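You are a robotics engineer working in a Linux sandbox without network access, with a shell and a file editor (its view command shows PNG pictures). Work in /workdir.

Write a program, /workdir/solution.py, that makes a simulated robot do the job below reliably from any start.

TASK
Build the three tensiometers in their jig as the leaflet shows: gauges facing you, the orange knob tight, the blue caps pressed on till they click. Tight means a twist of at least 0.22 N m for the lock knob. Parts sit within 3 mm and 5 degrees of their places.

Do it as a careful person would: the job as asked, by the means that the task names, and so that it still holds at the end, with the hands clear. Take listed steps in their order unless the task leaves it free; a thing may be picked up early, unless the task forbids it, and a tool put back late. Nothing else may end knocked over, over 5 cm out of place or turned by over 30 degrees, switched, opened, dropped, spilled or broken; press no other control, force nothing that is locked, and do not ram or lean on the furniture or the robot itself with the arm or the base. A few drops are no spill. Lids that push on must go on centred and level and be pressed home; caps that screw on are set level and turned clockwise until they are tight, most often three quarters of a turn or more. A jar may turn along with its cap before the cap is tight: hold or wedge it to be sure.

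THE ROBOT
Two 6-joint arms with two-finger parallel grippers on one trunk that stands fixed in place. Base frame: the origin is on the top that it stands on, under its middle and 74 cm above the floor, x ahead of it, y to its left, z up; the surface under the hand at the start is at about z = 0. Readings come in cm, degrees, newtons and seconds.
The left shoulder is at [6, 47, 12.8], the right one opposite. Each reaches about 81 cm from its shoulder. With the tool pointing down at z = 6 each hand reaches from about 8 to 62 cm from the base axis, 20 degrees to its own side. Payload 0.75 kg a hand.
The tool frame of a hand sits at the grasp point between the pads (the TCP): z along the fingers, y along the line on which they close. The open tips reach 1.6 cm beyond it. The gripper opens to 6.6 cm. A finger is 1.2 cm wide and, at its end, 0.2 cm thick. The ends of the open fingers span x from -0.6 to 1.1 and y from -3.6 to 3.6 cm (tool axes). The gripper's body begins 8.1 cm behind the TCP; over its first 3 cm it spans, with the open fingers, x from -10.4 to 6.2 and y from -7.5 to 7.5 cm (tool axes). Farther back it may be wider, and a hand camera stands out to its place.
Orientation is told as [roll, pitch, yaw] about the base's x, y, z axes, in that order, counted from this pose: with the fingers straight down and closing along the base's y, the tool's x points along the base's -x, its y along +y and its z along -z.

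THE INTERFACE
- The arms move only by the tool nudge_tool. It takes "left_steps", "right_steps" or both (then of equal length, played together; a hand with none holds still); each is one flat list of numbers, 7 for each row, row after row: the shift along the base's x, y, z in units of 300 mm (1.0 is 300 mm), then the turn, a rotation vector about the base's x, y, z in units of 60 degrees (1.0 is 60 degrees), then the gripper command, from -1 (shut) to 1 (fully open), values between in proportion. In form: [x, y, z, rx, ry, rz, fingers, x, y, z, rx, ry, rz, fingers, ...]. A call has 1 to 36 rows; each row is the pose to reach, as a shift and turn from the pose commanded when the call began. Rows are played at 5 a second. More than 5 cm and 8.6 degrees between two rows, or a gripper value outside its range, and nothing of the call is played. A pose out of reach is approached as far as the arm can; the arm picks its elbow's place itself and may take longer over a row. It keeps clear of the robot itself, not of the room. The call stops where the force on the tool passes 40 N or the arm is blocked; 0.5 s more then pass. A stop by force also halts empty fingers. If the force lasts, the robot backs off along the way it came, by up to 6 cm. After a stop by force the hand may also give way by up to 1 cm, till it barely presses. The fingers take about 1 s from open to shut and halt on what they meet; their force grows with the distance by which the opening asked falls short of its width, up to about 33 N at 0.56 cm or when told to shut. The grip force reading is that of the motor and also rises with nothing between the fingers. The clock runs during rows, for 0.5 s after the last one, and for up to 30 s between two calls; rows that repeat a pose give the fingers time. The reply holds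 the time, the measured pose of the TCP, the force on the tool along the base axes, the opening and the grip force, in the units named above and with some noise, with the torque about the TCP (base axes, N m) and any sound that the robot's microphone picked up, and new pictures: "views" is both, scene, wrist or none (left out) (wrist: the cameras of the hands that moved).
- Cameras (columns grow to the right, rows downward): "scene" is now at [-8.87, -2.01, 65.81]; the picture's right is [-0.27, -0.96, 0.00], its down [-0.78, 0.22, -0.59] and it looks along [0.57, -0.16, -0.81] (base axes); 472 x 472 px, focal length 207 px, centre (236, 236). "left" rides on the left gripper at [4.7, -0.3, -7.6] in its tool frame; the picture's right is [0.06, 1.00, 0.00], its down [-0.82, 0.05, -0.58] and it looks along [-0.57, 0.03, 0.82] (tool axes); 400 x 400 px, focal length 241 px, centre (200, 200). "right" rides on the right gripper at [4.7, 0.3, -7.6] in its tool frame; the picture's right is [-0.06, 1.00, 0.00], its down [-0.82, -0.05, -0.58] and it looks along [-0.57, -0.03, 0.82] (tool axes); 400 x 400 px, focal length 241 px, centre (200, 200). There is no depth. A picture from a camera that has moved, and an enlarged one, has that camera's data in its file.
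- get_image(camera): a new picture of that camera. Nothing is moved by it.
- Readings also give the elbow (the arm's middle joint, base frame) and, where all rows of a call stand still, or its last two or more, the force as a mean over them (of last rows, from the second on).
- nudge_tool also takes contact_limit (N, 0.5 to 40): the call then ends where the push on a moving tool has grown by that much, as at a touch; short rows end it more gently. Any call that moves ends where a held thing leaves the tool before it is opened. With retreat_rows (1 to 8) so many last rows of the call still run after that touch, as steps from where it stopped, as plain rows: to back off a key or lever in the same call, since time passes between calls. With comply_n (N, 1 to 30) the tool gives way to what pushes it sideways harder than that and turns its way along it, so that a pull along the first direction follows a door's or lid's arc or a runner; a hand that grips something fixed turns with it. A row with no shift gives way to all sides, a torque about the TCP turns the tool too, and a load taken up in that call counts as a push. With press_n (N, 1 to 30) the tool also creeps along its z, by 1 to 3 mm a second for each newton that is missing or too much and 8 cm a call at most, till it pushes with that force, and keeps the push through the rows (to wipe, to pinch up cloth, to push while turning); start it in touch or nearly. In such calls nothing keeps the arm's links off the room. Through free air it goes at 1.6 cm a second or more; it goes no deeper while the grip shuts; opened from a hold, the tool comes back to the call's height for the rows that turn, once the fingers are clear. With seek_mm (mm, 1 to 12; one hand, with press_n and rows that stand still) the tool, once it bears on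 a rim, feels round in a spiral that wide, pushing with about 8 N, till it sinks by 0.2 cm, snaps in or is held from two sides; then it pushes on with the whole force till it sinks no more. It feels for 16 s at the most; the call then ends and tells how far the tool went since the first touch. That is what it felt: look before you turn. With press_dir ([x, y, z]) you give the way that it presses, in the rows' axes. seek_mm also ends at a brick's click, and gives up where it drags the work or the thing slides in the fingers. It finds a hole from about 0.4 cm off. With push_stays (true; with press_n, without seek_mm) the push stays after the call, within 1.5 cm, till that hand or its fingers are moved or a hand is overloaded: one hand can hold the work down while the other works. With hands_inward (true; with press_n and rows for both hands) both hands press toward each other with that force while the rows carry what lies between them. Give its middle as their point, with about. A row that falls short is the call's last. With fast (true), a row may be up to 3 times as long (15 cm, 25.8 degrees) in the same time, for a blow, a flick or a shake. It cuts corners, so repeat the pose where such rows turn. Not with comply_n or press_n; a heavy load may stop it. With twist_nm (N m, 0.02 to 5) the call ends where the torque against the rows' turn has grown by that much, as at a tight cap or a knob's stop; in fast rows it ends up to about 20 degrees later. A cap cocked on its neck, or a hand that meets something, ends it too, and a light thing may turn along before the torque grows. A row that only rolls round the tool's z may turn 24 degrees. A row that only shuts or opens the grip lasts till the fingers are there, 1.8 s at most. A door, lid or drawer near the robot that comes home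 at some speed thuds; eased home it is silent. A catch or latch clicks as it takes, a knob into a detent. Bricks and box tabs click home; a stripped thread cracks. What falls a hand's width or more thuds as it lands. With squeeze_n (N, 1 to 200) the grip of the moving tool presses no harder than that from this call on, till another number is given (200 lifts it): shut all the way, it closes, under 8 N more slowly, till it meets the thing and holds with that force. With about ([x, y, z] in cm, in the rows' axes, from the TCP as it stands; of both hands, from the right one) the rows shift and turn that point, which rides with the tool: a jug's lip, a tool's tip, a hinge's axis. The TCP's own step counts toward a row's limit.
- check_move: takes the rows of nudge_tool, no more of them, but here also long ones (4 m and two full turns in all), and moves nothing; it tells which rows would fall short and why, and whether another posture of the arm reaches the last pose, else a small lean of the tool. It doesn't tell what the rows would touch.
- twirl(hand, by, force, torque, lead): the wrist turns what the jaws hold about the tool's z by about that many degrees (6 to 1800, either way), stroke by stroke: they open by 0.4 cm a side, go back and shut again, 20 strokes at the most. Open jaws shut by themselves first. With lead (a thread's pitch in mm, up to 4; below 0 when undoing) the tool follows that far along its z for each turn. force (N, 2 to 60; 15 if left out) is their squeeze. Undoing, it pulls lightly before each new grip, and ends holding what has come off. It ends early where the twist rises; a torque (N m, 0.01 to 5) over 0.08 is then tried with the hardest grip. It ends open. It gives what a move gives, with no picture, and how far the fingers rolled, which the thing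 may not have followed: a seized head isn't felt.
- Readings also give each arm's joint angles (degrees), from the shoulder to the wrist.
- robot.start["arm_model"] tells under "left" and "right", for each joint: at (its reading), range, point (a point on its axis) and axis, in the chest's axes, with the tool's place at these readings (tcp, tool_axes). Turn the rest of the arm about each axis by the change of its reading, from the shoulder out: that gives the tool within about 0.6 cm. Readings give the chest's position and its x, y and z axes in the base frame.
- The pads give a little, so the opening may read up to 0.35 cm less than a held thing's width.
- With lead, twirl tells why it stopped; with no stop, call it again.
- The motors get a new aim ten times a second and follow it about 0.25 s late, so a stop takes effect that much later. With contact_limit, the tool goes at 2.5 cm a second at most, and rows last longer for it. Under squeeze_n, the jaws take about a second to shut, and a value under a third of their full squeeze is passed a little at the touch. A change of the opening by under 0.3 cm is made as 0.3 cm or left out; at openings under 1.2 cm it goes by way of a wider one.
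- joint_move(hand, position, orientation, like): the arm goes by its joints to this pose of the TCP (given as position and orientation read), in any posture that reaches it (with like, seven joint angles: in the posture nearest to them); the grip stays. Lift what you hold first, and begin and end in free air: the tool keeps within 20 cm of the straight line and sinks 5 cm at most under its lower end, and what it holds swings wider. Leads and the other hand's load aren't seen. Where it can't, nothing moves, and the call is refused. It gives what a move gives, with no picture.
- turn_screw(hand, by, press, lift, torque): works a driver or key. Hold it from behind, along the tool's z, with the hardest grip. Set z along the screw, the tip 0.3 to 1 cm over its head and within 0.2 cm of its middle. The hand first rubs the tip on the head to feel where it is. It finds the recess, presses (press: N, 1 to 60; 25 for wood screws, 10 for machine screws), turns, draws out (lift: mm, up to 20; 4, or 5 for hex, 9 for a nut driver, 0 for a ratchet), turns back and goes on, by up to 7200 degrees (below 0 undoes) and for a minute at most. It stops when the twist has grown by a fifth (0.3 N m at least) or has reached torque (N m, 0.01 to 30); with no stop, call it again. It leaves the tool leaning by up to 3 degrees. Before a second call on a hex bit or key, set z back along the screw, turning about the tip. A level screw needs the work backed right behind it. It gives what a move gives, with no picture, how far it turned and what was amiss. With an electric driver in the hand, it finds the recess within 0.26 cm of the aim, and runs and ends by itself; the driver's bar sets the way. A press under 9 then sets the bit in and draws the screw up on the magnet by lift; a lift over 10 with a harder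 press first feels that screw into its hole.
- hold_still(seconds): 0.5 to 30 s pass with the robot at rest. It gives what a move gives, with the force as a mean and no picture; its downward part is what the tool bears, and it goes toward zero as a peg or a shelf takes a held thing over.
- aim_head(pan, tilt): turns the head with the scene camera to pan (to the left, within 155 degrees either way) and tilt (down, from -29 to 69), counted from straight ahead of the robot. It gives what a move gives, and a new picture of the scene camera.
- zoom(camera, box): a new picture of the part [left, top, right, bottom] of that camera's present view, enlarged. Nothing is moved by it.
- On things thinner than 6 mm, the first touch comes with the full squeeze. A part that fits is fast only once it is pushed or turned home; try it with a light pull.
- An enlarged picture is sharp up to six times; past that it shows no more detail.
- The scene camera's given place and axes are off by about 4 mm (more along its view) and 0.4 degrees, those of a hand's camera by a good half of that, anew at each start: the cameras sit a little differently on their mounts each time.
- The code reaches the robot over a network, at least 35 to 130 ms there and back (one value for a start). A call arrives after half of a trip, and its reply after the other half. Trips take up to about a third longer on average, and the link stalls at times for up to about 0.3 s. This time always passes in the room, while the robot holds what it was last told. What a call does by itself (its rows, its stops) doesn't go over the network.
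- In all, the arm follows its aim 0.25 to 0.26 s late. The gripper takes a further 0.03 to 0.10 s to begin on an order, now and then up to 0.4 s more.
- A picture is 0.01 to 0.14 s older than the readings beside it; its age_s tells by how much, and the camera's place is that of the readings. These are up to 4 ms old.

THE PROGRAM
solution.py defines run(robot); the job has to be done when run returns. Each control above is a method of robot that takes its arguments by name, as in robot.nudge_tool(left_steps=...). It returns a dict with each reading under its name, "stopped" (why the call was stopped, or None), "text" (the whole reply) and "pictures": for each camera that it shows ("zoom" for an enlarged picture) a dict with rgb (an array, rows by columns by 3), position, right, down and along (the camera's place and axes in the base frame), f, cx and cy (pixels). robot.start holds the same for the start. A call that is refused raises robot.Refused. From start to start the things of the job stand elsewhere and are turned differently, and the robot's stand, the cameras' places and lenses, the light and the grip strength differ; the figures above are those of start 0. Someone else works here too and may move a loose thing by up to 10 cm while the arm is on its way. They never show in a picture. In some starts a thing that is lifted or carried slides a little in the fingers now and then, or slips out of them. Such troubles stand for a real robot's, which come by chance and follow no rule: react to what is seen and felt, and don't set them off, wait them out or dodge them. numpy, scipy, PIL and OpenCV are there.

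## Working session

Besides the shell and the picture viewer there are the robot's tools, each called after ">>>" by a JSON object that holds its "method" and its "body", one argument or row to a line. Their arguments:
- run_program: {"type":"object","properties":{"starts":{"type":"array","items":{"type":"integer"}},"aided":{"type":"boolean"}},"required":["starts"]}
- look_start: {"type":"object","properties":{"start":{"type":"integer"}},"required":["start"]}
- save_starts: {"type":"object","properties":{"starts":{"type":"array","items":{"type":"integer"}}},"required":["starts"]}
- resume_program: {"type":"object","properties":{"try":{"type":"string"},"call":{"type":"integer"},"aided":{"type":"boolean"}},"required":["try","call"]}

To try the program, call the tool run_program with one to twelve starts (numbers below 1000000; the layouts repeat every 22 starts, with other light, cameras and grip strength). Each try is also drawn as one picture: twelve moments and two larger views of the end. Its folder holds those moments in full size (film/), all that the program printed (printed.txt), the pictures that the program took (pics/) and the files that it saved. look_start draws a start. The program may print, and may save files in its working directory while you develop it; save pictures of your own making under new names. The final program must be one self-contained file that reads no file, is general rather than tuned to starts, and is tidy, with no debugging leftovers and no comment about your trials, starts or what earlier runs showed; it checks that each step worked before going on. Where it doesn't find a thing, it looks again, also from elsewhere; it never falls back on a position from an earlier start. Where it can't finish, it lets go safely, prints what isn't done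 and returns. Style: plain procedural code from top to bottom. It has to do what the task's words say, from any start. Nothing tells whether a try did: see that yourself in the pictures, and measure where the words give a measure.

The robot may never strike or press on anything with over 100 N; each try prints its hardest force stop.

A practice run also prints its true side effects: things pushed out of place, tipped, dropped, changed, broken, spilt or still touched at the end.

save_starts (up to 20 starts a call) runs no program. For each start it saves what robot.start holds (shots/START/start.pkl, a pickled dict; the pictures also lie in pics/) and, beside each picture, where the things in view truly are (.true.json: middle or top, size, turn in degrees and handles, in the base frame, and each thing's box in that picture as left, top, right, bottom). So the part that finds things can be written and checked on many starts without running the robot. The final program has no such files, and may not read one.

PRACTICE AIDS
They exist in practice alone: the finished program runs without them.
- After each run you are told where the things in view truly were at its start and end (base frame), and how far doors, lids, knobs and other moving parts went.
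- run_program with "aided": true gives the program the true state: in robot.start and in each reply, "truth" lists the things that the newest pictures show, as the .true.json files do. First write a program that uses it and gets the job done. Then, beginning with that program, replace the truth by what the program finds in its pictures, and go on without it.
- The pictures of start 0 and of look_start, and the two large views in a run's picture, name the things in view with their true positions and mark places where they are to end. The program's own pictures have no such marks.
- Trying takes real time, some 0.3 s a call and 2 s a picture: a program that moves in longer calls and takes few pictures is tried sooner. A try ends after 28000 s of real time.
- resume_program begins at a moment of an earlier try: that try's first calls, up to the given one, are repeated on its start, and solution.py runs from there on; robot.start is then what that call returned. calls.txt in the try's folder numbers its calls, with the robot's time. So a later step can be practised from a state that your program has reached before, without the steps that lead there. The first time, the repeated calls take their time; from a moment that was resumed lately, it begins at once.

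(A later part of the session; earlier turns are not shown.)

>>> {"method": "run_program", "body": {
  "starts": [141,142,122,123,124,125,126,127,128,129,130,131],
  "aided": false
}}

```text
start 141: the program ran to its end; ended at 1146 s after 671 calls; force stops 0; side effects: none; picture: runs/050_start141/film.png
truly, at the start (base frame, cm): porous tip middle [25.8, 17.9, 4.9], turned 176.0 degrees; tensiometer shaft middle [33.8, 11.1, 5.4], turned 176.0 degrees; gauge head middle [35.5, -47.1, 4.4], turned -83.0 degrees; porous tip middle [25.4, 11.7, 4.9], turned 176.0 degrees; tensiometer shaft middle [33.4, 4.9, 6.4], turned 176.0 degrees; gauge head middle [34.7, -53.6, 4.4], turned -106.0 degrees; porous tip middle [25.0, 5.5, 4.9], turned 176.0 degrees; tensiometer shaft middle [34.2, 17.3, 7.4], turned 176.0 degrees; gauge head middle [33.9, -60.9, 4.4], turned -91.0 degrees; steady bar middle [19.7, -22.7, 0.6], turned -89.0 degrees; filler cap middle [8.3, -35.1, 0.9], turned -151.0 degrees; filler cap middle [12.8, -36.5, 0.9], turned 171.0 degrees; filler cap middle [18.2, -57.1, 0.9], turned 176.0 degrees; lock knob middle [18.8, -63.8, 1.1], turned -177.0 degrees; gauge board middle [34.5, -53.8, 1.5], turned -97.0 degrees
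truly, at the end (base frame, cm): porous tip middle [30.5, -14.5, 4.9], turned -121.0 degrees; tensiometer shaft middle [30.5, -14.5, 10.4], turned 98.0 degrees; gauge head middle [29.3, -14.5, 15.2], turned -90.0 degrees; porous tip middle [30.5, -22.0, 4.9], turned 120.0 degrees; tensiometer shaft middle [30.4, -22.0, 11.4], turned 167.0 degrees; gauge head middle [29.3, -22.0, 17.2], turned -89.0 degrees; porous tip middle [30.5, -29.5, 4.9], turned 104.0 degrees; tensiometer shaft middle [30.4, -29.5, 12.4], turned -105.0 degrees; gauge head middle [29.3, -29.4, 19.2], turned -90.0 degrees; steady bar middle [30.6, -21.9, 11.1], turned -90.0 degrees; filler cap middle [30.1, -22.0, 19.9], turned 149.0 degrees; filler cap middle [30.2, -29.4, 21.9], turned 100.0 degrees; filler cap middle [30.2, -14.5, 17.9], turned -124.0 degrees; lock knob middle [30.5, -35.5, 12.7], turned -83.0 degrees; gauge board middle [34.1, -53.8, 1.5], turned -97.0 degrees; leaflet middle [61.2, -56.0, 13.3], turned -86.0 degrees
The three tensiometers are built.

start 142: the program ran to its end; ended at 1154 s after 616 calls; force stops 0; side effects: none; picture: runs/050_start142/film.png
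truly, at the start (base frame, cm): porous tip middle [30.1, 30.5, 4.9], turned 153.0 degrees; tensiometer shaft middle [34.7, 21.2, 5.4], turned 153.0 degrees; gauge head middle [28.9, -30.0, 4.4], turned -53.0 degrees; porous tip middle [27.2, 25.0, 4.9], turned 153.0 degrees; tensiometer shaft middle [31.9, 15.6, 6.4], turned 153.0 degrees; gauge head middle [31.4, -36.1, 4.4], turned -76.0 degrees; porous tip middle [24.4, 19.5, 4.9], turned 153.0 degrees; tensiometer shaft middle [37.5, 26.7, 7.4], turned 153.0 degrees; gauge head middle [34.2, -42.8, 4.4], turned -61.0 degrees; steady bar middle [12.6, -6.0, 0.6], turned -85.0 degrees; filler cap middle [19.5, -25.0, 0.9], turned 174.0 degrees; filler cap middle [15.1, -25.1, 0.9], turned 168.0 degrees; filler cap middle [19.8, -31.6, 0.9], turned -176.0 degrees; lock knob middle [7.7, -33.1, 1.1], turned -171.0 degrees; shaft board middle [31.0, 23.1, 1.8], turned -117.0 degrees; gauge board middle [31.3, -36.3, 1.5], turned -67.0 degrees
truly, at the end (base frame, cm): porous tip middle [25.5, 0.5, 4.9], turned 106.0 degrees; tensiometer shaft middle [25.5, 0.5, 10.4], turned 105.0 degrees; gauge head middle [24.3, 0.5, 15.2], turned -90.0 degrees; porous tip middle [25.5, -7.0, 4.9], turned 87.0 degrees; tensiometer shaft middle [25.5, -7.0, 11.4], turned 104.0 degrees; gauge head middle [24.3, -6.9, 17.2], turned -91.0 degrees; porous tip middle [25.5, -14.5, 4.9], turned -165.0 degrees; tensiometer shaft middle [25.5, -14.5, 12.4], turned 75.0 degrees; gauge head middle [24.3, -14.5, 19.2], turned -90.0 degrees; steady bar middle [25.6, -7.1, 11.1], turned -90.0 degrees; filler cap middle [25.2, -6.9, 19.9], turned -132.0 degrees; filler cap middle [25.1, -14.5, 21.9], turned 101.0 degrees; filler cap middle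 [25.2, 0.5, 17.9], turned 160.0 degrees; lock knob middle [25.5, -20.5, 12.7], turned 73.0 degrees; gauge board middle [31.1, -36.3, 1.5], turned -67.0 degrees; leaflet middle [54.7, -43.9, 13.3], turned -90.0 degrees
The three tensiometers are built.

start 122: the program ran to its end; ended at 1261 s after 658 calls; force stops 0; side effects: none; picture: runs/050_start122/film.png
truly, at the start (base frame, cm): porous tip middle [24.4, 23.3, 4.9], turned 154.0 degrees; tensiometer shaft middle [29.2, 14.1, 5.4], turned 154.0 degrees; gauge head middle [31.0, -44.3, 4.4], turned -56.0 degrees; porous tip middle [21.6, 17.8, 4.9], turned 154.0 degrees; tensiometer shaft middle [26.4, 8.5, 6.4], turned 154.0 degrees; gauge head middle [33.2, -50.6, 4.4], turned -79.0 degrees; porous tip middle [18.9, 12.2, 4.9], turned 154.0 degrees; tensiometer shaft middle [31.9, 19.6, 7.4], turned 154.0 degrees; gauge head middle [35.7, -57.4, 4.4], turned -64.0 degrees; steady bar middle [18.7, -18.2, 0.6], turned -80.0 degrees; filler cap middle [30.7, -36.3, 0.9], turned -159.0 degrees; filler cap middle [20.5, -38.2, 0.9], turned 161.0 degrees; filler cap middle [15.4, -37.6, 0.9], turned 144.0 degrees; lock knob middle [14.8, -56.5, 1.1], turned 169.0 degrees; shaft board middle [25.4, 15.9, 1.8], turned -116.0 degrees; gauge board middle [33.1, -50.8, 1.5], turned -70.0 degrees
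truly, at the end (base frame, cm): porous tip middle [30.5, -9.5, 4.9], turned 150.0 degrees; tensiometer shaft middle [30.5, -9.6, 10.4], turned 104.0 degrees; gauge head middle [29.3, -9.5, 15.2], turned -90.0 degrees; porous tip middle [30.5, -17.0, 4.9], turned -163.0 degrees; tensiometer shaft middle [30.5, -17.0, 11.4], turned 121.0 degrees; gauge head middle [29.3, -17.1, 17.2], turned -89.0 degrees; porous tip middle [30.5, -24.5, 4.9], turned 30.0 degrees; tensiometer shaft middle [30.5, -24.5, 12.4], turned -137.0 degrees; gauge head middle [29.3, -24.6, 19.2], turned -91.0 degrees; steady bar middle [30.6, -17.1, 11.1], turned 90.0 degrees; filler cap middle [30.2, -9.5, 17.9], turned -180.0 degrees; filler cap middle [30.1, -17.1, 19.9], turned -175.0 degrees; filler cap middle [30.1, -24.6, 22.0], turned 89.0 degrees; lock knob middle [30.5, -30.5, 12.7], turned -79.0 degrees; gauge board middle [32.8, -50.8, 1.5], turned -70.0 degrees; leaflet middle [59.2, -42.1, 13.3], turned -79.0 degrees
The three tensiometers are built.

start 123: the program ran to its end; ended at 1118 s after 629 calls; force stops 0; side effects: none; picture: runs/050_start123/film.png
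truly, at the start (base frame, cm): porous tip middle [20.7, 10.0, 4.9], turned 176.0 degrees; tensiometer shaft middle [28.6, 3.3, 5.4], turned 176.0 degrees; gauge head middle [43.3, -52.9, 4.4], turned -78.0 degrees; porous tip middle [20.3, 3.8, 4.9], turned 176.0 degrees; tensiometer shaft middle [28.2, -2.9, 6.4], turned 176.0 degrees; gauge head middle [43.1, -59.5, 4.4], turned -101.0 degrees; porous tip middle [19.8, -2.4, 4.9], turned 176.0 degrees; tensiometer shaft middle [29.1, 9.4, 7.4], turned 176.0 degrees; gauge head middle [42.8, -66.8, 4.4], turned -86.0 degrees; steady bar middle [21.2, -25.9, 0.6], turned -109.0 degrees; filler cap middle [31.5, -45.8, 0.9], turned 158.0 degrees; filler cap middle [24.3, -52.4, 0.9], turned 169.0 degrees; filler cap middle [17.7, -54.0, 0.9], turned -154.0 degrees; lock knob middle [32.7, -56.4, 1.1], turned -143.0 degrees; gauge board middle [42.8, -59.7, 1.5], turned -92.0 degrees
truly, at the end (base frame, cm): porous tip middle [35.5, -19.5, 4.9], turned 165.0 degrees; tensiometer shaft middle [35.5, -19.5, 10.4], turned 135.0 degrees; gauge head middle [34.3, -19.5, 15.2], turned -90.0 degrees; porous tip middle [35.5, -27.0, 4.9], turned 121.0 degrees; tensiometer shaft middle [35.5, -27.0, 11.4], turned 140.0 degrees; gauge head middle [34.3, -27.0, 17.2], turned -89.0 degrees; porous tip middle [35.5, -34.5, 4.9], turned 90.0 degrees; tensiometer shaft middle [35.5, -34.5, 12.4], turned 120.0 degrees; gauge head middle [34.3, -34.5, 19.2], turned -89.0 degrees; steady bar middle [35.6, -27.0, 11.1], turned -90.0 degrees; filler cap middle [35.1, -19.5, 18.0], turned 137.0 degrees; filler cap middle [35.1, -27.0, 19.9], turned -178.0 degrees; filler cap middle [35.1, -34.5, 21.9], turned -126.0 degrees;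 lock knob middle [35.5, -40.5, 12.7], turned -94.0 degrees; gauge board middle [42.7, -59.7, 1.5], turned -92.0 degrees; leaflet middle [65.9, -58.9, 13.3], turned -84.0 degrees
The three tensiometers are built.

start 124: the program ran to its end; ended at 1178 s after 665 calls; force stops 0; side effects: none; picture: runs/050_start124/film.png
truly, at the start (base frame, cm): porous tip middle [23.6, 23.1, 4.9], turned -143.0 degrees; tensiometer shaft middle [34.1, 23.2, 5.4], turned -143.0 degrees; gauge head middle [35.8, -35.8, 4.4], turned -81.0 degrees; porous tip middle [27.3, 18.1, 4.9], turned -143.0 degrees; tensiometer shaft middle [37.8, 18.2, 6.4], turned -143.0 degrees; gauge head middle [35.2, -42.3, 4.4], turned -104.0 degrees; porous tip middle [31.1, 13.1, 4.9], turned -143.0 degrees; tensiometer shaft middle [30.3, 28.1, 7.4], turned -143.0 degrees; gauge head middle [34.5, -49.6, 4.4], turned -89.0 degrees; steady bar middle [21.4, -10.3, 0.6], turned -90.0 degrees; filler cap middle [20.9, -30.8, 0.9], turned -166.0 degrees; filler cap middle [25.8, -36.2, 0.9], turned -167.0 degrees; filler cap middle [20.7, -39.0, 0.9], turned -176.0 degrees; lock knob middle [21.5, -48.6, 1.1], turned -142.0 degrees; shaft board middle [30.7, 20.6, 1.8], turned -53.0 degrees; gauge board middle [35.0, -42.5, 1.5], turned -95.0 degrees
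truly, at the end (base frame, cm): porous tip middle [30.5, -4.6, 4.9], turned -165.0 degrees; tensiometer shaft middle [30.5, -4.5, 10.4], turned 121.0 degrees; gauge head middle [29.3, -4.6, 15.2], turned -90.0 degrees; porous tip middle [30.5, -12.0, 4.9], turned 60.0 degrees; tensiometer shaft middle [30.5, -12.0, 11.4], turned 165.0 degrees; gauge head middle [29.3, -12.0, 17.2], turned -90.0 degrees; porous tip middle [30.5, -19.5, 4.9], turned 149.0 degrees; tensiometer shaft middle [30.5, -19.5, 12.4], turned 89.0 degrees; gauge head middle [29.2, -19.5, 19.2], turned -91.0 degrees; steady bar middle [30.6, -12.0, 11.1], turned -90.0 degrees; filler cap middle [30.2, -12.0, 19.9], turned -137.0 degrees; filler cap middle [30.0, -19.5, 22.0], turned 159.0 degrees; filler cap middle [30.1, -4.6, 17.9], turned 77.0 degrees; lock knob middle [30.5, -25.5, 12.7], turned -117.0 degrees; gauge board middle [34.8, -42.6, 1.5], turned -95.0 degrees; leaflet middle [59.6, -42.4, 13.3], turned -90.0 degrees
The three tensiometers are built.

start 125: the program ran to its end; ended at 1276 s after 706 calls; force stops 0; side effects: none; picture: runs/050_start125/film.png
truly, at the start (base frame, cm): porous tip middle [32.9, 28.4, 4.9], turned 153.0 degrees; tensiometer shaft middle [37.6, 19.0, 5.4], turned 153.0 degrees; gauge head middle [41.0, -29.6, 4.4], turned -80.0 degrees; porous tip middle [30.1, 22.9, 4.9], turned 153.0 degrees; tensiometer shaft middle [34.7, 13.5, 6.4], turned 153.0 degrees; gauge head middle [40.5, -36.2, 4.4], turned -103.0 degrees; porous tip middle [27.3, 17.4, 4.9], turned 153.0 degrees; tensiometer shaft middle [40.4, 24.6, 7.4], turned 153.0 degrees; gauge head middle [40.0, -43.4, 4.4], turned -88.0 degrees; steady bar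 middle [15.4, -14.0, 0.6], turned -111.0 degrees; filler cap middle [17.3, -33.4, 0.9], turned 160.0 degrees; filler cap middle [21.7, -38.4, 0.9], turned -180.0 degrees; filler cap middle [10.0, -33.5, 0.9], turned 148.0 degrees; lock knob middle [28.6, -41.6, 1.1], turned -166.0 degrees; shaft board middle [33.8, 21.0, 1.8], turned -117.0 degrees; gauge board middle [40.3, -36.3, 1.5], turned -94.0 degrees
truly, at the end (base frame, cm): porous tip middle [30.5, -4.5, 4.9], turned 120.0 degrees; tensiometer shaft middle [30.5, -4.5, 10.4], turned 122.0 degrees; gauge head middle [29.3, -4.5, 15.2], turned -89.0 degrees; porous tip middle [30.5, -12.0, 4.9], turned 165.0 degrees; tensiometer shaft middle [30.5, -12.0, 11.4], turned 179.0 degrees; gauge head middle [29.3, -19.5, 19.2], turned -91.0 degrees; porous tip middle [30.5, -19.5, 4.9], turned -103.0 degrees; tensiometer shaft middle [30.5, -19.5, 12.4], turned 2.0 degrees; gauge head middle [29.3, -12.0, 17.2], turned -91.0 degrees; steady bar middle [30.6, -12.0, 11.1], turned -90.0 degrees; filler cap middle [30.2, -4.5, 17.9], turned 67.0 degrees; filler cap middle [30.1, -12.0, 20.0], turned 176.0 degrees; filler cap middle [30.1, -19.5, 22.0], turned 91.0 degrees; lock knob middle [30.5, -25.5, 12.7], turned -141.0 degrees; gauge board middle [40.1, -36.4, 1.5], turned -95.0 degrees; leaflet middle [60.7, -43.4, 13.3], turned -95.0 degrees
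The three tensiometers are built.

start 126: the program ran to its end; ended at 1245 s after 666 calls; force stops 0; side effects: none; picture: runs/050_start126/film.png
truly, at the start (base frame, cm): porous tip middle [28.6, 27.4, 4.9], turned 174.0 degrees; tensiometer shaft middle [36.3, 20.4, 5.4], turned 174.0 degrees; gauge head middle [39.6, -33.3, 4.4], turned -95.0 degrees; porous tip middle [27.9, 21.2, 4.9], turned 174.0 degrees; tensiometer shaft middle [35.7, 14.2, 6.4], turned 174.0 degrees; gauge head middle [37.4, -39.5, 4.4], turned -118.0 degrees; porous tip middle [27.3, 15.0, 4.9], turned 174.0 degrees; tensiometer shaft middle [36.9, 26.6, 7.4], turned 174.0 degrees; gauge head middle [34.9, -46.3, 4.4], turned -103.0 degrees; steady bar middle [20.5, -11.1, 0.6], turned -88.0 degrees; filler cap middle [11.0, -22.7, 0.9], turned -151.0 degrees; filler cap middle [11.0, -31.5, 0.9], turned -150.0 degrees; filler cap middle [23.7, -47.6, 0.9], turned 143.0 degrees; lock knob middle [25.3, -54.3, 1.1], turned 140.0 degrees; shaft board middle [32.1, 20.8, 1.8], turned -96.0 degrees; gauge board middle [37.1, -39.6, 1.5], turned -109.0 degrees
truly, at the end (base frame, cm): porous tip middle [30.5, -4.5, 4.9], turned 134.0 degrees; tensiometer shaft middle [30.5, -4.5, 10.4], turned 120.0 degrees; gauge head middle [29.3, -4.5, 15.2], turned -90.0 degrees; porous tip middle [30.5, -12.0, 4.9], turned 91.0 degrees; tensiometer shaft middle [30.5, -12.0, 11.4], turned 120.0 degrees; gauge head middle [29.3, -12.0, 17.2], turned -90.0 degrees; porous tip middle [30.5, -19.5, 4.9], turned 43.0 degrees; tensiometer shaft middle [30.5, -19.5, 12.4], turned 27.0 degrees; gauge head middle [29.3, -19.5, 19.2], turned -90.0 degrees; steady bar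 middle [30.6, -11.9, 11.1], turned -90.0 degrees; filler cap middle [30.2, -19.5, 21.9], turned 104.0 degrees; filler cap middle [30.1, -12.0, 19.9], turned 22.0 degrees; filler cap middle [30.2, -4.5, 17.9], turned -52.0 degrees; lock knob middle [30.5, -25.5, 12.7], turned 129.0 degrees; gauge board middle [36.8, -39.7, 1.5], turned -110.0 degrees; leaflet middle [60.8, -38.8, 13.3], turned -92.0 degrees
The three tensiometers are built.

start 127: the program ran to its end; ended at 1201 s after 679 calls; force stops 0; side effects: none; picture: runs/050_start127/film.png
truly, at the start (base frame, cm): porous tip middle [21.4, 26.6, 4.9], turned 169.0 degrees; tensiometer shaft middle [28.4, 18.8, 5.4], turned 169.0 degrees; gauge head middle [37.6, -37.2, 4.4], turned -66.0 degrees; porous tip middle [20.2, 20.5, 4.9], turned 169.0 degrees; tensiometer shaft middle [27.2, 12.8, 6.4], turned 169.0 degrees; gauge head middle [38.7, -43.7, 4.4], turned -89.0 degrees; porous tip middle [19.0, 14.4, 4.9], turned 169.0 degrees; tensiometer shaft middle [29.7, 24.9, 7.4], turned 169.0 degrees; gauge head middle [39.9, -50.9, 4.4], turned -74.0 degrees; steady bar middle [19.4, -8.1, 0.6], turned -87.0 degrees; filler cap middle [15.8, -28.4, 0.9], turned 176.0 degrees; filler cap middle [9.4, -27.1, 0.9], turned 162.0 degrees; filler cap middle [21.3, -37.8, 0.9], turned -141.0 degrees; lock knob middle [19.0, -53.8, 1.1], turned -154.0 degrees; shaft board middle [24.3, 19.7, 1.8], turned -101.0 degrees; gauge board middle [38.5, -43.9, 1.5], turned -80.0 degrees
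truly, at the end (base frame, cm): porous tip middle [30.5, -4.5, 4.9], turned 150.0 degrees; tensiometer shaft middle [30.5, -4.6, 10.4], turned 122.0 degrees; gauge head middle [29.3, -4.6, 15.2], turned -89.0 degrees; porous tip middle [30.5, -12.0, 4.9], turned 149.0 degrees; tensiometer shaft middle [30.5, -12.0, 11.4], turned 133.0 degrees; gauge head middle [29.3, -11.9, 17.2], turned -91.0 degrees; porous tip middle [30.5, -19.5, 4.9], turned 29.0 degrees; tensiometer shaft middle [30.5, -19.5, 12.4], turned -92.0 degrees; gauge head middle [29.3, -19.5, 19.2], turned -90.0 degrees; steady bar middle [30.6, -12.0, 11.1], turned -90.0 degrees; filler cap middle [30.1, -12.0, 20.0], turned 117.0 degrees; filler cap middle [30.1, -19.6, 21.9], turned 67.0 degrees; filler cap middle [30.1, -4.6, 17.9], turned 110.0 degrees; lock knob middle [30.5, -25.5, 12.7], turned -87.0 degrees; gauge board middle [38.2, -44.0, 1.5], turned -80.0 degrees; leaflet middle [58.6, -47.6, 13.3], turned -81.0 degrees
The three tensiometers are built.

start 128: the program ran to its end; ended at 1233 s after 708 calls; force stops 0; side effects: none; picture: runs/050_start128/film.png
truly, at the start (base frame, cm): porous tip middle [18.5, 30.1, 4.9], turned -165.0 degrees; tensiometer shaft middle [28.2, 26.4, 5.4], turned -165.0 degrees; gauge head middle [31.6, -31.4, 4.4], turned -59.0 degrees; porous tip middle [20.1, 24.1, 4.9], turned -165.0 degrees; tensiometer shaft middle [29.9, 20.4, 6.4], turned -165.0 degrees; gauge head middle [33.5, -37.7, 4.4], turned -82.0 degrees; porous tip middle [21.8, 18.1, 4.9], turned -165.0 degrees; tensiometer shaft middle [26.6, 32.3, 7.4], turned -165.0 degrees; gauge head middle [35.5, -44.7, 4.4], turned -67.0 degrees; steady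 bar middle [14.0, -5.6, 0.6], turned -83.0 degrees; filler cap middle [14.7, -27.5, 0.9], turned -164.0 degrees; filler cap middle [15.4, -32.6, 0.9], turned 174.0 degrees; filler cap middle [3.0, -30.9, 0.9], turned 162.0 degrees; lock knob middle [22.0, -32.8, 1.1], turned -152.0 degrees; shaft board middle [24.2, 25.2, 1.8], turned -75.0 degrees; gauge board middle [33.3, -37.9, 1.5], turned -73.0 degrees
truly, at the end (base frame, cm): porous tip middle [25.5, 0.5, 4.9], turned -180.0 degrees; tensiometer shaft middle [25.5, 0.6, 10.4], turned -174.0 degrees; gauge head middle [24.3, 0.5, 15.2], turned -90.0 degrees; porous tip middle [25.5, -7.0, 4.9], turned -179.0 degrees; tensiometer shaft middle [25.5, -7.0, 11.4], turned -166.0 degrees; gauge head middle [24.3, -7.0, 17.2], turned -89.0 degrees; porous tip middle [25.5, -14.5, 4.9], turned -165.0 degrees; tensiometer shaft middle [25.5, -14.5, 12.4], turned -180.0 degrees; gauge head middle [24.3, -14.5, 19.2], turned -90.0 degrees; steady bar middle [25.6, -6.9, 11.1], turned -90.0 degrees; filler cap middle [25.2, -7.0, 19.9], turned 159.0 degrees; filler cap middle [25.2, 0.5, 17.9], turned -97.0 degrees; filler cap middle [25.1, -14.5, 22.0], turned 4.0 degrees; lock knob middle [25.5, -20.5, 12.7], turned -167.0 degrees; gauge board middle [33.0, -38.0, 1.5], turned -73.0 degrees; leaflet middle [54.5, -42.7, 13.3], turned -90.0 degrees
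The three tensiometers are built.

start 129: the program ran to its end; ended at 1169 s after 680 calls; force stops 0; side effects: none; picture: runs/050_start129/film.png
truly, at the start (base frame, cm): porous tip middle [29.4, 27.0, 4.9], turned -153.0 degrees; tensiometer shaft middle [39.7, 25.4, 5.4], turned -153.0 degrees; gauge head middle [33.3, -27.1, 4.4], turned -65.0 degrees; porous tip middle [32.3, 21.5, 4.9], turned -153.0 degrees; tensiometer shaft middle [42.6, 19.9, 6.4], turned -153.0 degrees; gauge head middle [34.6, -33.6, 4.4], turned -88.0 degrees; porous tip middle [35.1, 16.0, 4.9], turned -153.0 degrees; tensiometer shaft middle [36.9, 30.9, 7.4], turned -153.0 degrees; gauge head middle [36.0, -40.7, 4.4], turned -73.0 degrees; steady bar middle [12.9, -8.5, 0.6], turned -82.0 degrees; filler cap middle [11.2, -28.5, 0.9], turned 169.0 degrees; filler cap middle [13.6, -33.3, 0.9], turned 148.0 degrees; filler cap middle [25.2, -33.2, 0.9], turned -160.0 degrees; lock knob middle [22.0, -49.8, 1.1], turned 149.0 degrees; shaft board middle [36.0, 23.4, 1.8], turned -63.0 degrees; gauge board middle [34.4, -33.8, 1.5], turned -79.0 degrees
truly, at the end (base frame, cm): porous tip middle [25.5, 0.5, 4.9], turned 165.0 degrees; tensiometer shaft middle [25.5, 0.5, 10.4], turned 121.0 degrees; gauge head middle [24.3, 0.5, 15.2], turned -90.0 degrees; porous tip middle [25.5, -7.0, 4.9], turned 135.0 degrees; tensiometer shaft middle [25.5, -7.0, 11.4], turned 134.0 degrees; gauge head middle [24.3, -7.0, 17.2], turned -90.0 degrees; porous tip middle [25.5, -14.5, 4.9], turned 74.0 degrees; tensiometer shaft middle [25.5, -14.5, 12.4], turned 135.0 degrees; gauge head middle [24.3, -14.4, 19.2], turned -90.0 degrees; steady bar middle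 [25.6, -7.0, 11.1], turned -90.0 degrees; filler cap middle [25.1, -14.4, 22.0], turned 134.0 degrees; filler cap middle [25.1, -7.0, 20.0], turned 105.0 degrees; filler cap middle [25.2, 0.4, 17.9], turned -167.0 degrees; lock knob middle [25.5, -20.5, 12.7], turned -168.0 degrees; gauge board middle [34.2, -33.9, 1.5], turned -78.0 degrees; leaflet middle [53.8, -41.6, 13.3], turned -91.0 degrees
The three tensiometers are built.

start 130: the program ran to its end; ended at 1171 s after 657 calls; force stops 0; side effects: none; picture: runs/050_start130/film.png
truly, at the start (base frame, cm): porous tip middle [22.1, 14.1, 4.9], turned -155.0 degrees; tensiometer shaft middle [32.3, 12.0, 5.4], turned -155.0 degrees; gauge head middle [39.0, -48.4, 4.4], turned -67.0 degrees; porous tip middle [24.7, 8.5, 4.9], turned -155.0 degrees; tensiometer shaft middle [34.9, 6.4, 6.4], turned -155.0 degrees; gauge head middle [40.0, -54.9, 4.4], turned -90.0 degrees; porous tip middle [27.2, 2.9, 4.9], turned -155.0 degrees; tensiometer shaft middle [29.7, 17.6, 7.4], turned -155.0 degrees; gauge head middle [41.0, -62.1, 4.4], turned -75.0 degrees; steady bar middle [19.7, -20.1, 0.6], turned -87.0 degrees; filler cap middle [11.6, -34.5, 0.9], turned 143.0 degrees; filler cap middle [20.2, -45.7, 0.9], turned 143.0 degrees; filler cap middle [28.9, -44.0, 0.9], turned -158.0 degrees; lock knob middle [16.5, -54.8, 1.1], turned -156.0 degrees; leaflet middle [59.3, -46.0, 13.3], turned -94.0 degrees; gauge board middle [39.8, -55.1, 1.5], turned -81.0 degrees
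truly, at the end (base frame, cm): porous tip middle [30.5, -14.5, 4.9], turned 89.0 degrees; tensiometer shaft middle [30.5, -14.5, 10.4], turned -180.0 degrees; gauge head middle [29.3, -14.5, 15.2], turned -90.0 degrees; porous tip middle [30.5, -22.0, 4.9], turned 135.0 degrees; tensiometer shaft middle [30.5, -22.0, 11.4], turned -180.0 degrees; gauge head middle [29.3, -22.0, 17.2], turned -90.0 degrees; porous tip middle [30.5, -29.5, 4.9], turned 152.0 degrees; tensiometer shaft middle [30.5, -29.5, 12.4], turned -91.0 degrees; gauge head middle [29.3, -29.5, 19.2], turned -91.0 degrees; steady bar middle [30.6, -22.0, 11.1], turned -90.0 degrees; filler cap middle [30.0, -29.5, 22.0], turned 76.0 degrees; filler cap middle [30.1, -14.5, 18.0], turned 145.0 degrees; filler cap middle [30.1, -22.0, 20.0], turned 178.0 degrees; lock knob middle [30.5, -35.5, 12.7], turned 164.0 degrees; gauge board middle [39.7, -55.1, 1.5], turned -81.0 degrees; leaflet middle [59.3, -46.0, 13.3], turned -94.0 degrees
The three tensiometers are built.

start 131: the program ran to its end; ended at 1194 s after 697 calls; force stops 0; side effects: none; picture: runs/050_start131/film.png
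truly, at the start (base frame, cm): porous tip middle [21.5, 35.4, 4.9], turned 165.0 degrees; tensiometer shaft middle [28.0, 27.2, 5.4], turned 165.0 degrees; gauge head middle [37.4, -27.8, 4.4], turned -83.0 degrees; porous tip middle [19.9, 29.4, 4.9], turned 165.0 degrees; tensiometer shaft middle [26.5, 21.2, 6.4], turned 165.0 degrees; gauge head middle [36.5, -34.4, 4.4], turned -106.0 degrees; porous tip middle [18.4, 23.4, 4.9], turned 165.0 degrees; tensiometer shaft middle [29.6, 33.2, 7.4], turned 165.0 degrees; gauge head middle [35.6, -41.6, 4.4], turned -91.0 degrees; steady bar middle [15.4, -4.1, 0.6], turned -93.0 degrees; filler cap middle [24.2, -22.0, 0.9], turned -165.0 degrees; filler cap middle [22.8, -16.6, 0.9], turned 179.0 degrees; filler cap middle [12.8, -31.2, 0.9], turned 154.0 degrees; lock knob middle [24.4, -38.0, 1.1], turned -160.0 degrees; gauge board middle [36.3, -34.5, 1.5], turned -97.0 degrees; leaflet middle [54.6, -40.0, 13.3], turned -88.0 degrees
truly, at the end (base frame, cm): porous tip middle [30.5, 5.5, 4.9], turned 107.0 degrees; tensiometer shaft middle [30.5, 5.5, 10.4], turned 99.0 degrees; gauge head middle [29.3, 5.4, 15.2], turned -89.0 degrees; porous tip middle [30.5, -2.0, 4.9], turned 136.0 degrees; tensiometer shaft middle [30.5, -2.0, 11.4], turned 149.0 degrees; gauge head middle [29.3, -2.0, 17.2], turned -90.0 degrees; porous tip middle [30.5, -9.5, 4.9], turned -149.0 degrees; tensiometer shaft middle [30.5, -9.5, 12.4], turned 122.0 degrees; gauge head middle [29.3, -9.5, 19.2], turned -89.0 degrees; steady bar middle [30.6, -2.0, 11.1], turned -90.0 degrees; filler cap middle [30.1, -1.9, 19.9], turned 157.0 degrees; filler cap middle [30.1, -9.5, 21.9], turned -169.0 degrees; filler cap middle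 [30.1, 5.4, 17.9], turned 53.0 degrees; lock knob middle [30.5, -15.5, 12.7], turned -125.0 degrees; gauge board middle [36.0, -34.5, 1.5], turned -97.0 degrees; leaflet middle [54.6, -40.0, 13.3], turned -88.0 degrees
The three tensiometers are built.
```

View /workdir/runs/050_start122/film.png

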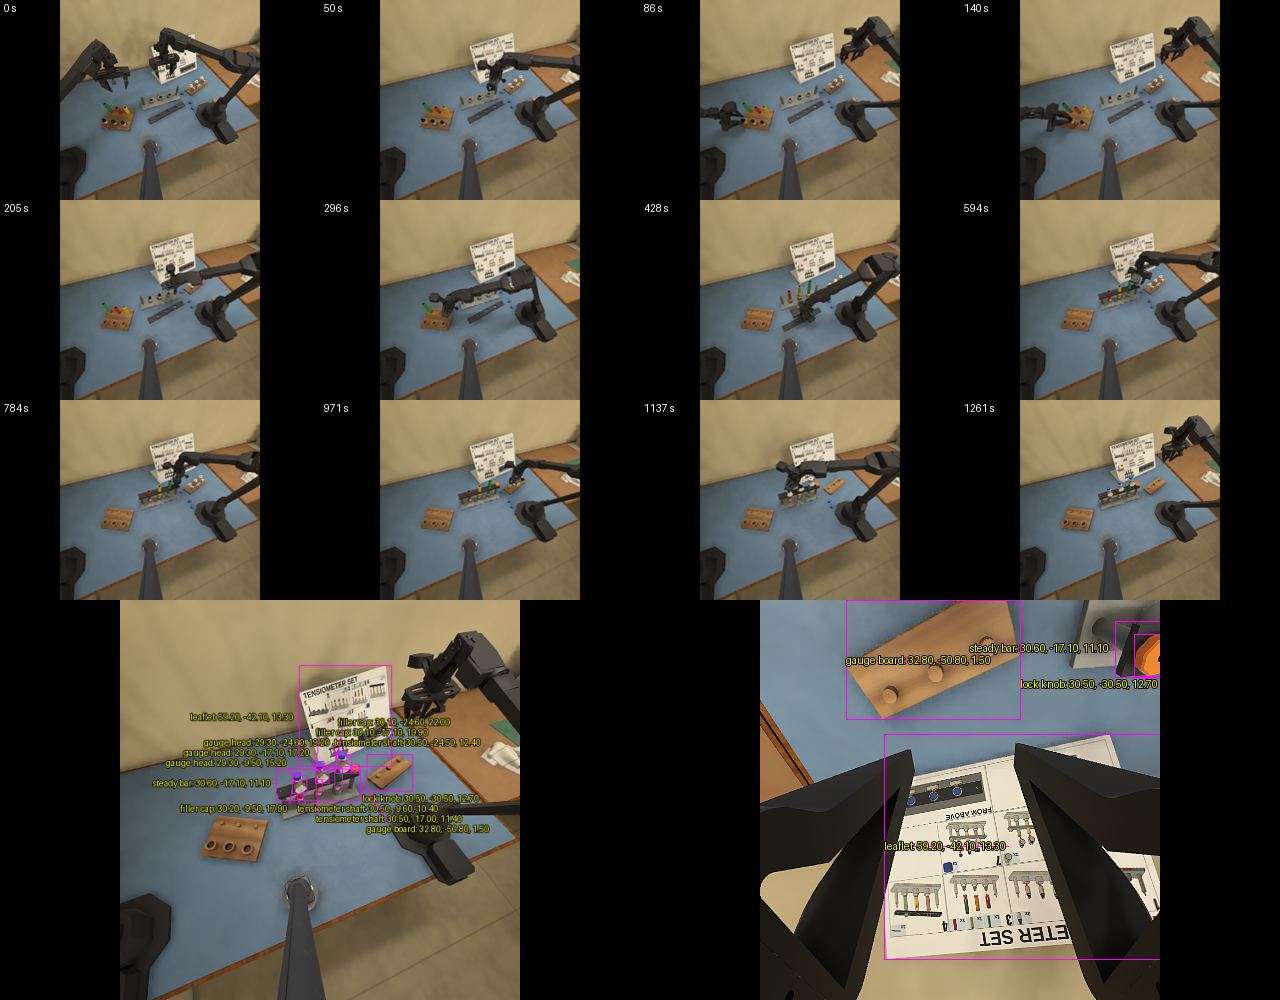

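```bash
cd /workdir; cmp core.py solution.py && echo same; grep -n "^BAR\b\|^BAR =" -A4 core.py | cut -c1-160; python3 - <<'EOF'
from PIL import Image, ImageDraw
import glob,os,re
W=400
im=Image.new('RGB',(4*W,3*W))
for i,d in enumerate(sorted(glob.glob('runs/050_start*'))):
    f=sorted(glob.glob(d+'/pics/*.png'))[-1]
    p=Image.open(f).convert('RGB').resize((W,W)); ImageDraw.Draw(p).text((3,3),d[5:]+' '+os.path.basename(f),fill='yellow')
    im.paste(p,((i%4)*W,(i//4)*W))
im.save('tmp/v050.png')
EOF
```

```text
same
207:BAR = [block((-2, -15, 0), (2, 15, BAR_THICKNESS), 'dark')]
208:BAR += [rod(radius, BAR_THICKNESS, BAR_THICKNESS, shift(y=y), rings=[(radius, BAR_THICKNESS)], sides=False)
209-        for y, radius in ((POST_Y, 0.365), (7.5, 1.205), (0, 1.205), (-7.5, 1.205), (-POST_Y, 0.365))]
210-
211-TIP = [rod(1.1, 0.6, 4.2, rings=(), colour='white'), rod(1.1, 4.2, 5.0, colour='black'),
212-       rod(0.75, 5.0, 6.35, rings=[(0.6, 6.5), (0.75, 6.35)], colour='black')]
```

View /workdir/tmp/v050.png

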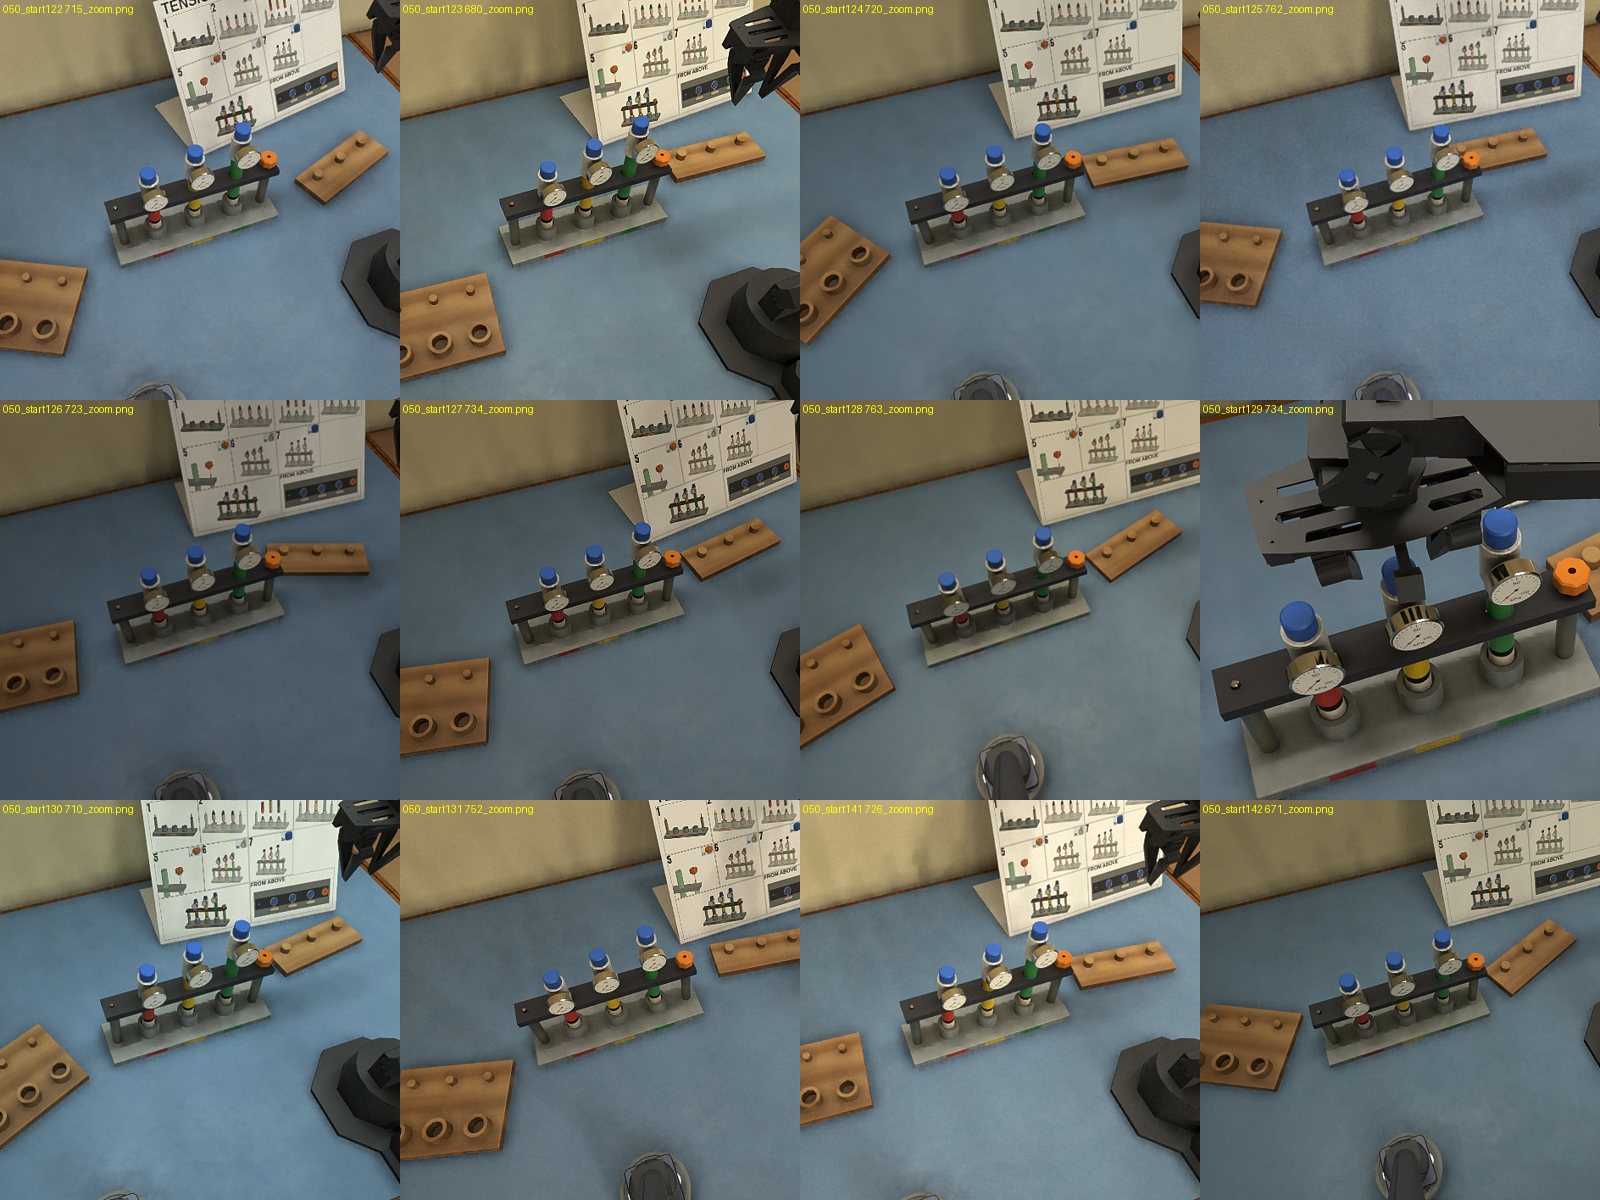

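```bash
cd /workdir && python3 - <<'EOF'
import glob,json,os,re
from PIL import Image, ImageDraw
sel=[]
for d in sorted(glob.glob('runs/050_start*')):
    L=[l.split() for l in open(d+'/calls.txt') if l[0].isdigit()]
    fs=sorted(glob.glob(d+'/pics/*_zoom.png'))
    zi=[i for i,l in enumerate(L) if l[3]=='zoom']
    ev=[];i=0
    while i<len(L)-2:
        if all(L[i+k][3]=='zoom' for k in range(3)) and float(L[i+2][1])-float(L[i][1])<0.7:
            ev.append((L[i][0],L[i][1],fs[zi.index(i+1)] if len(fs)==len(zi) else None)); i+=3
        else: i+=1
    print(d,len(fs),len(zi),[(a,b) for a,b,_ in ev])
    if len(ev)>1: sel+=[(d[9:],'first',ev[0][2])]+[(d[9:],e[1],e[2]) for e in ev[1:3]]
W=400; n=len(sel); im=Image.new('RGB',(4*W,((n+3)//4)*W))
for i,(d,t,f) in enumerate(sel):
    if f:
        p=Image.open(f).convert('RGB').resize((W,W)); ImageDraw.Draw(p).text((3,3),d+' '+t,fill='yellow'); im.paste(p,((i%4)*W,(i//4)*W))
im.save('tmp/v050b.png'); print(n)
EOF
```

```text
runs/050_start122 138 138 [('4', '10.0'), ('213', '383.3')]
runs/050_start123 138 138 [('4', '5.9'), ('583', '1054.4')]
runs/050_start124 136 136 [('4', '9.8')]
runs/050_start125 140 140 [('4', '9.5'), ('524', '978.7')]
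runs/050_start126 136 136 [('4', '9.6')]
runs/050_start127 139 139 [('4', '9.5')]
runs/050_start128 139 139 [('3', '4.6')]
runs/050_start129 141 141 [('4', '10.1')]
runs/050_start130 137 137 [('3', '3.6')]
runs/050_start131 138 138 [('3', '3.6')]
runs/050_start141 138 138 [('3', '3.5'), ('623', '1101.4')]
runs/050_start142 133 133 [('4', '9.5')]
8
```

View /workdir/tmp/v050b.png

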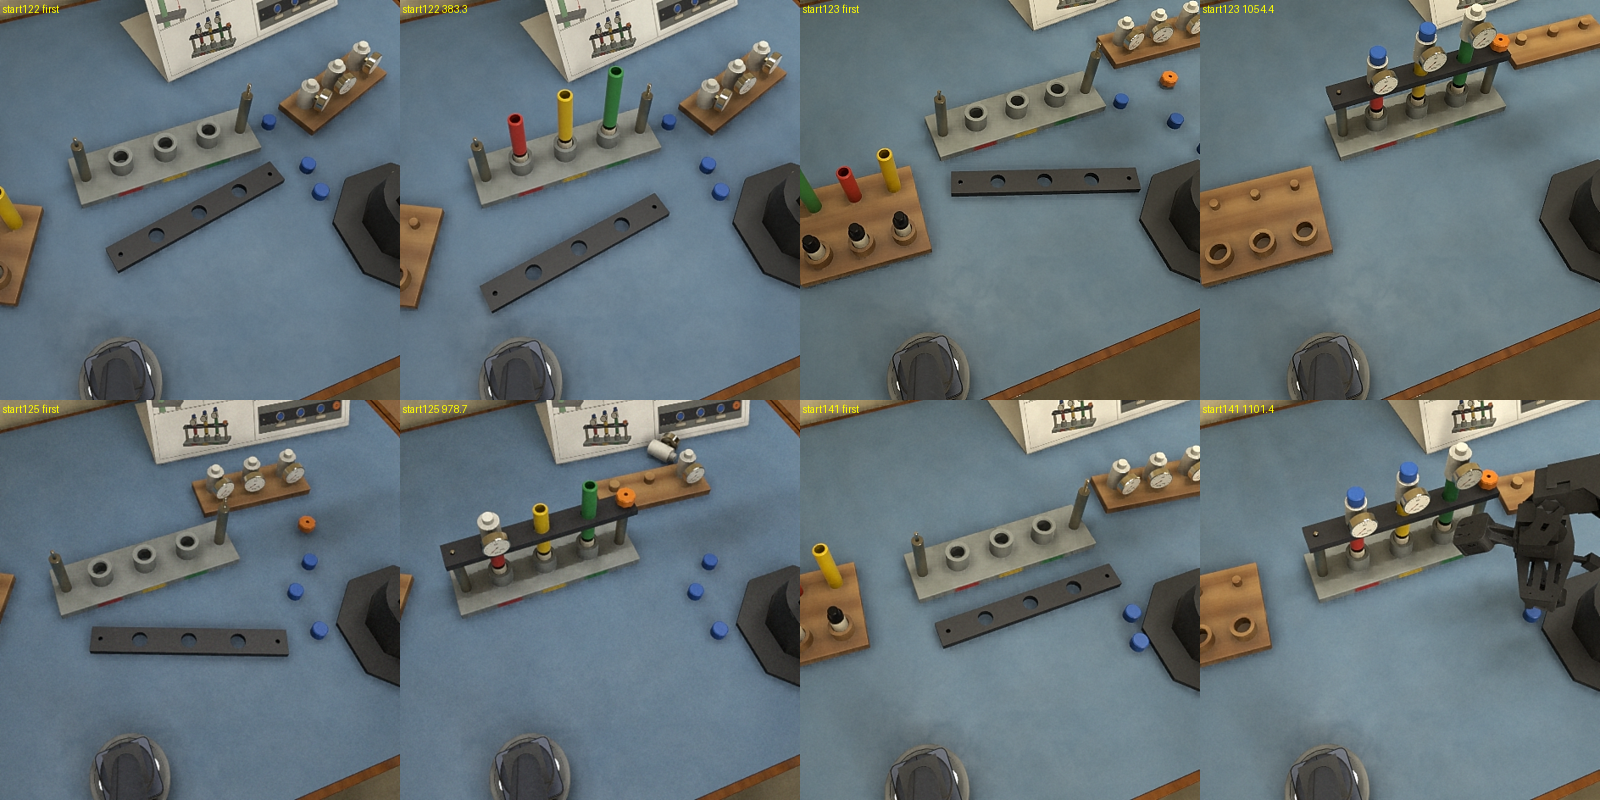

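View /workdir/runs/050_start129/film.png

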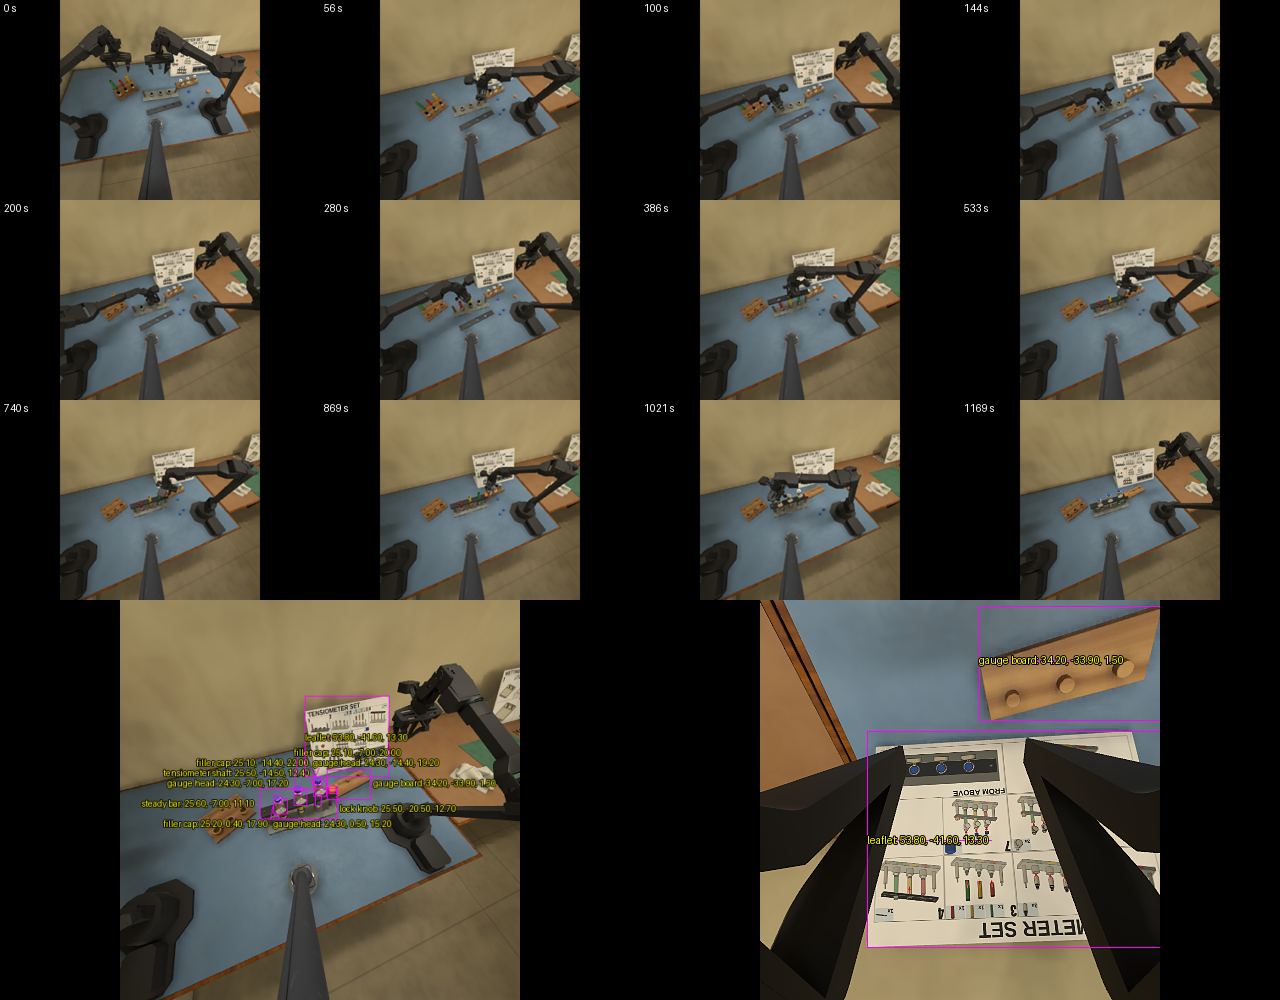

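```bash
cd /workdir && python3 - <<'EOF'
import glob
from PIL import Image, ImageDraw
W=320; im=Image.new('RGB',(5*W,2*W))
for r,(d,call,offs) in enumerate((('runs/050_start123',583,(-2,-1,2,3,4)),('runs/050_start125',524,(-4,-3,-2,-1,2)))):
    L=[l.split() for l in open(d+'/calls.txt') if l[0].isdigit()]
    Z=[l for l in L if l[3]=='zoom']; fs=sorted(glob.glob(d+'/pics/*_zoom.png'))
    k=[int(l[0]) for l in Z].index(call)
    print(d,[(l[0],l[1],l[3][:5]) for l in L if call-14<int(l[0])<=call])
    for c,o in enumerate(offs):
        p=Image.open(fs[k+o]).convert('RGB').resize((W,W)); ImageDraw.Draw(p).text((3,3),'%s call %s %s s'%(d[9:],Z[k+o][0],Z[k+o][1]),fill='yellow'); im.paste(p,(c*W,r*W))
im.save('tmp/v050c.png')
EOF
cmp solution.py runs/050_start141/solution.py && echo "solution.py is the tested file"
```

```text
runs/050_start123 [('570', '1034.4', 'nudge'), ('571', '1035.5', 'nudge'), ('572', '1036.7', 'nudge'), ('573', '1038.2', 'nudge'), ('574', '1038.3', 'zoom'), ('575', '1038.5', 'zoom'), ('576', '1039.1', 'check'), ('577', '1039.6', 'check'), ('578', '1040.9', 'check'), ('579', '1043.7', 'nudge'), ('580', '1050.8', 'nudge'), ('581', '1050.9', 'zoom'), ('582', '1054.4', 'nudge'), ('583', '1054.4', 'zoom')]
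runs/050_start125 [('511', '963.4', 'nudge'), ('512', '963.5', 'zoom'), ('513', '964.9', 'nudge'), ('514', '965.8', 'nudge'), ('515', '966.8', 'nudge'), ('516', '967.8', 'nudge'), ('517', '968.7', 'nudge'), ('518', '969.9', 'nudge'), ('519', '972.3', 'nudge'), ('520', '972.3', 'zoom'), ('521', '974.9', 'nudge'), ('522', '975.9', 'nudge'), ('523', '978.7', 'nudge'), ('524', '978.7', 'zoom')]
solution.py is the tested file
```

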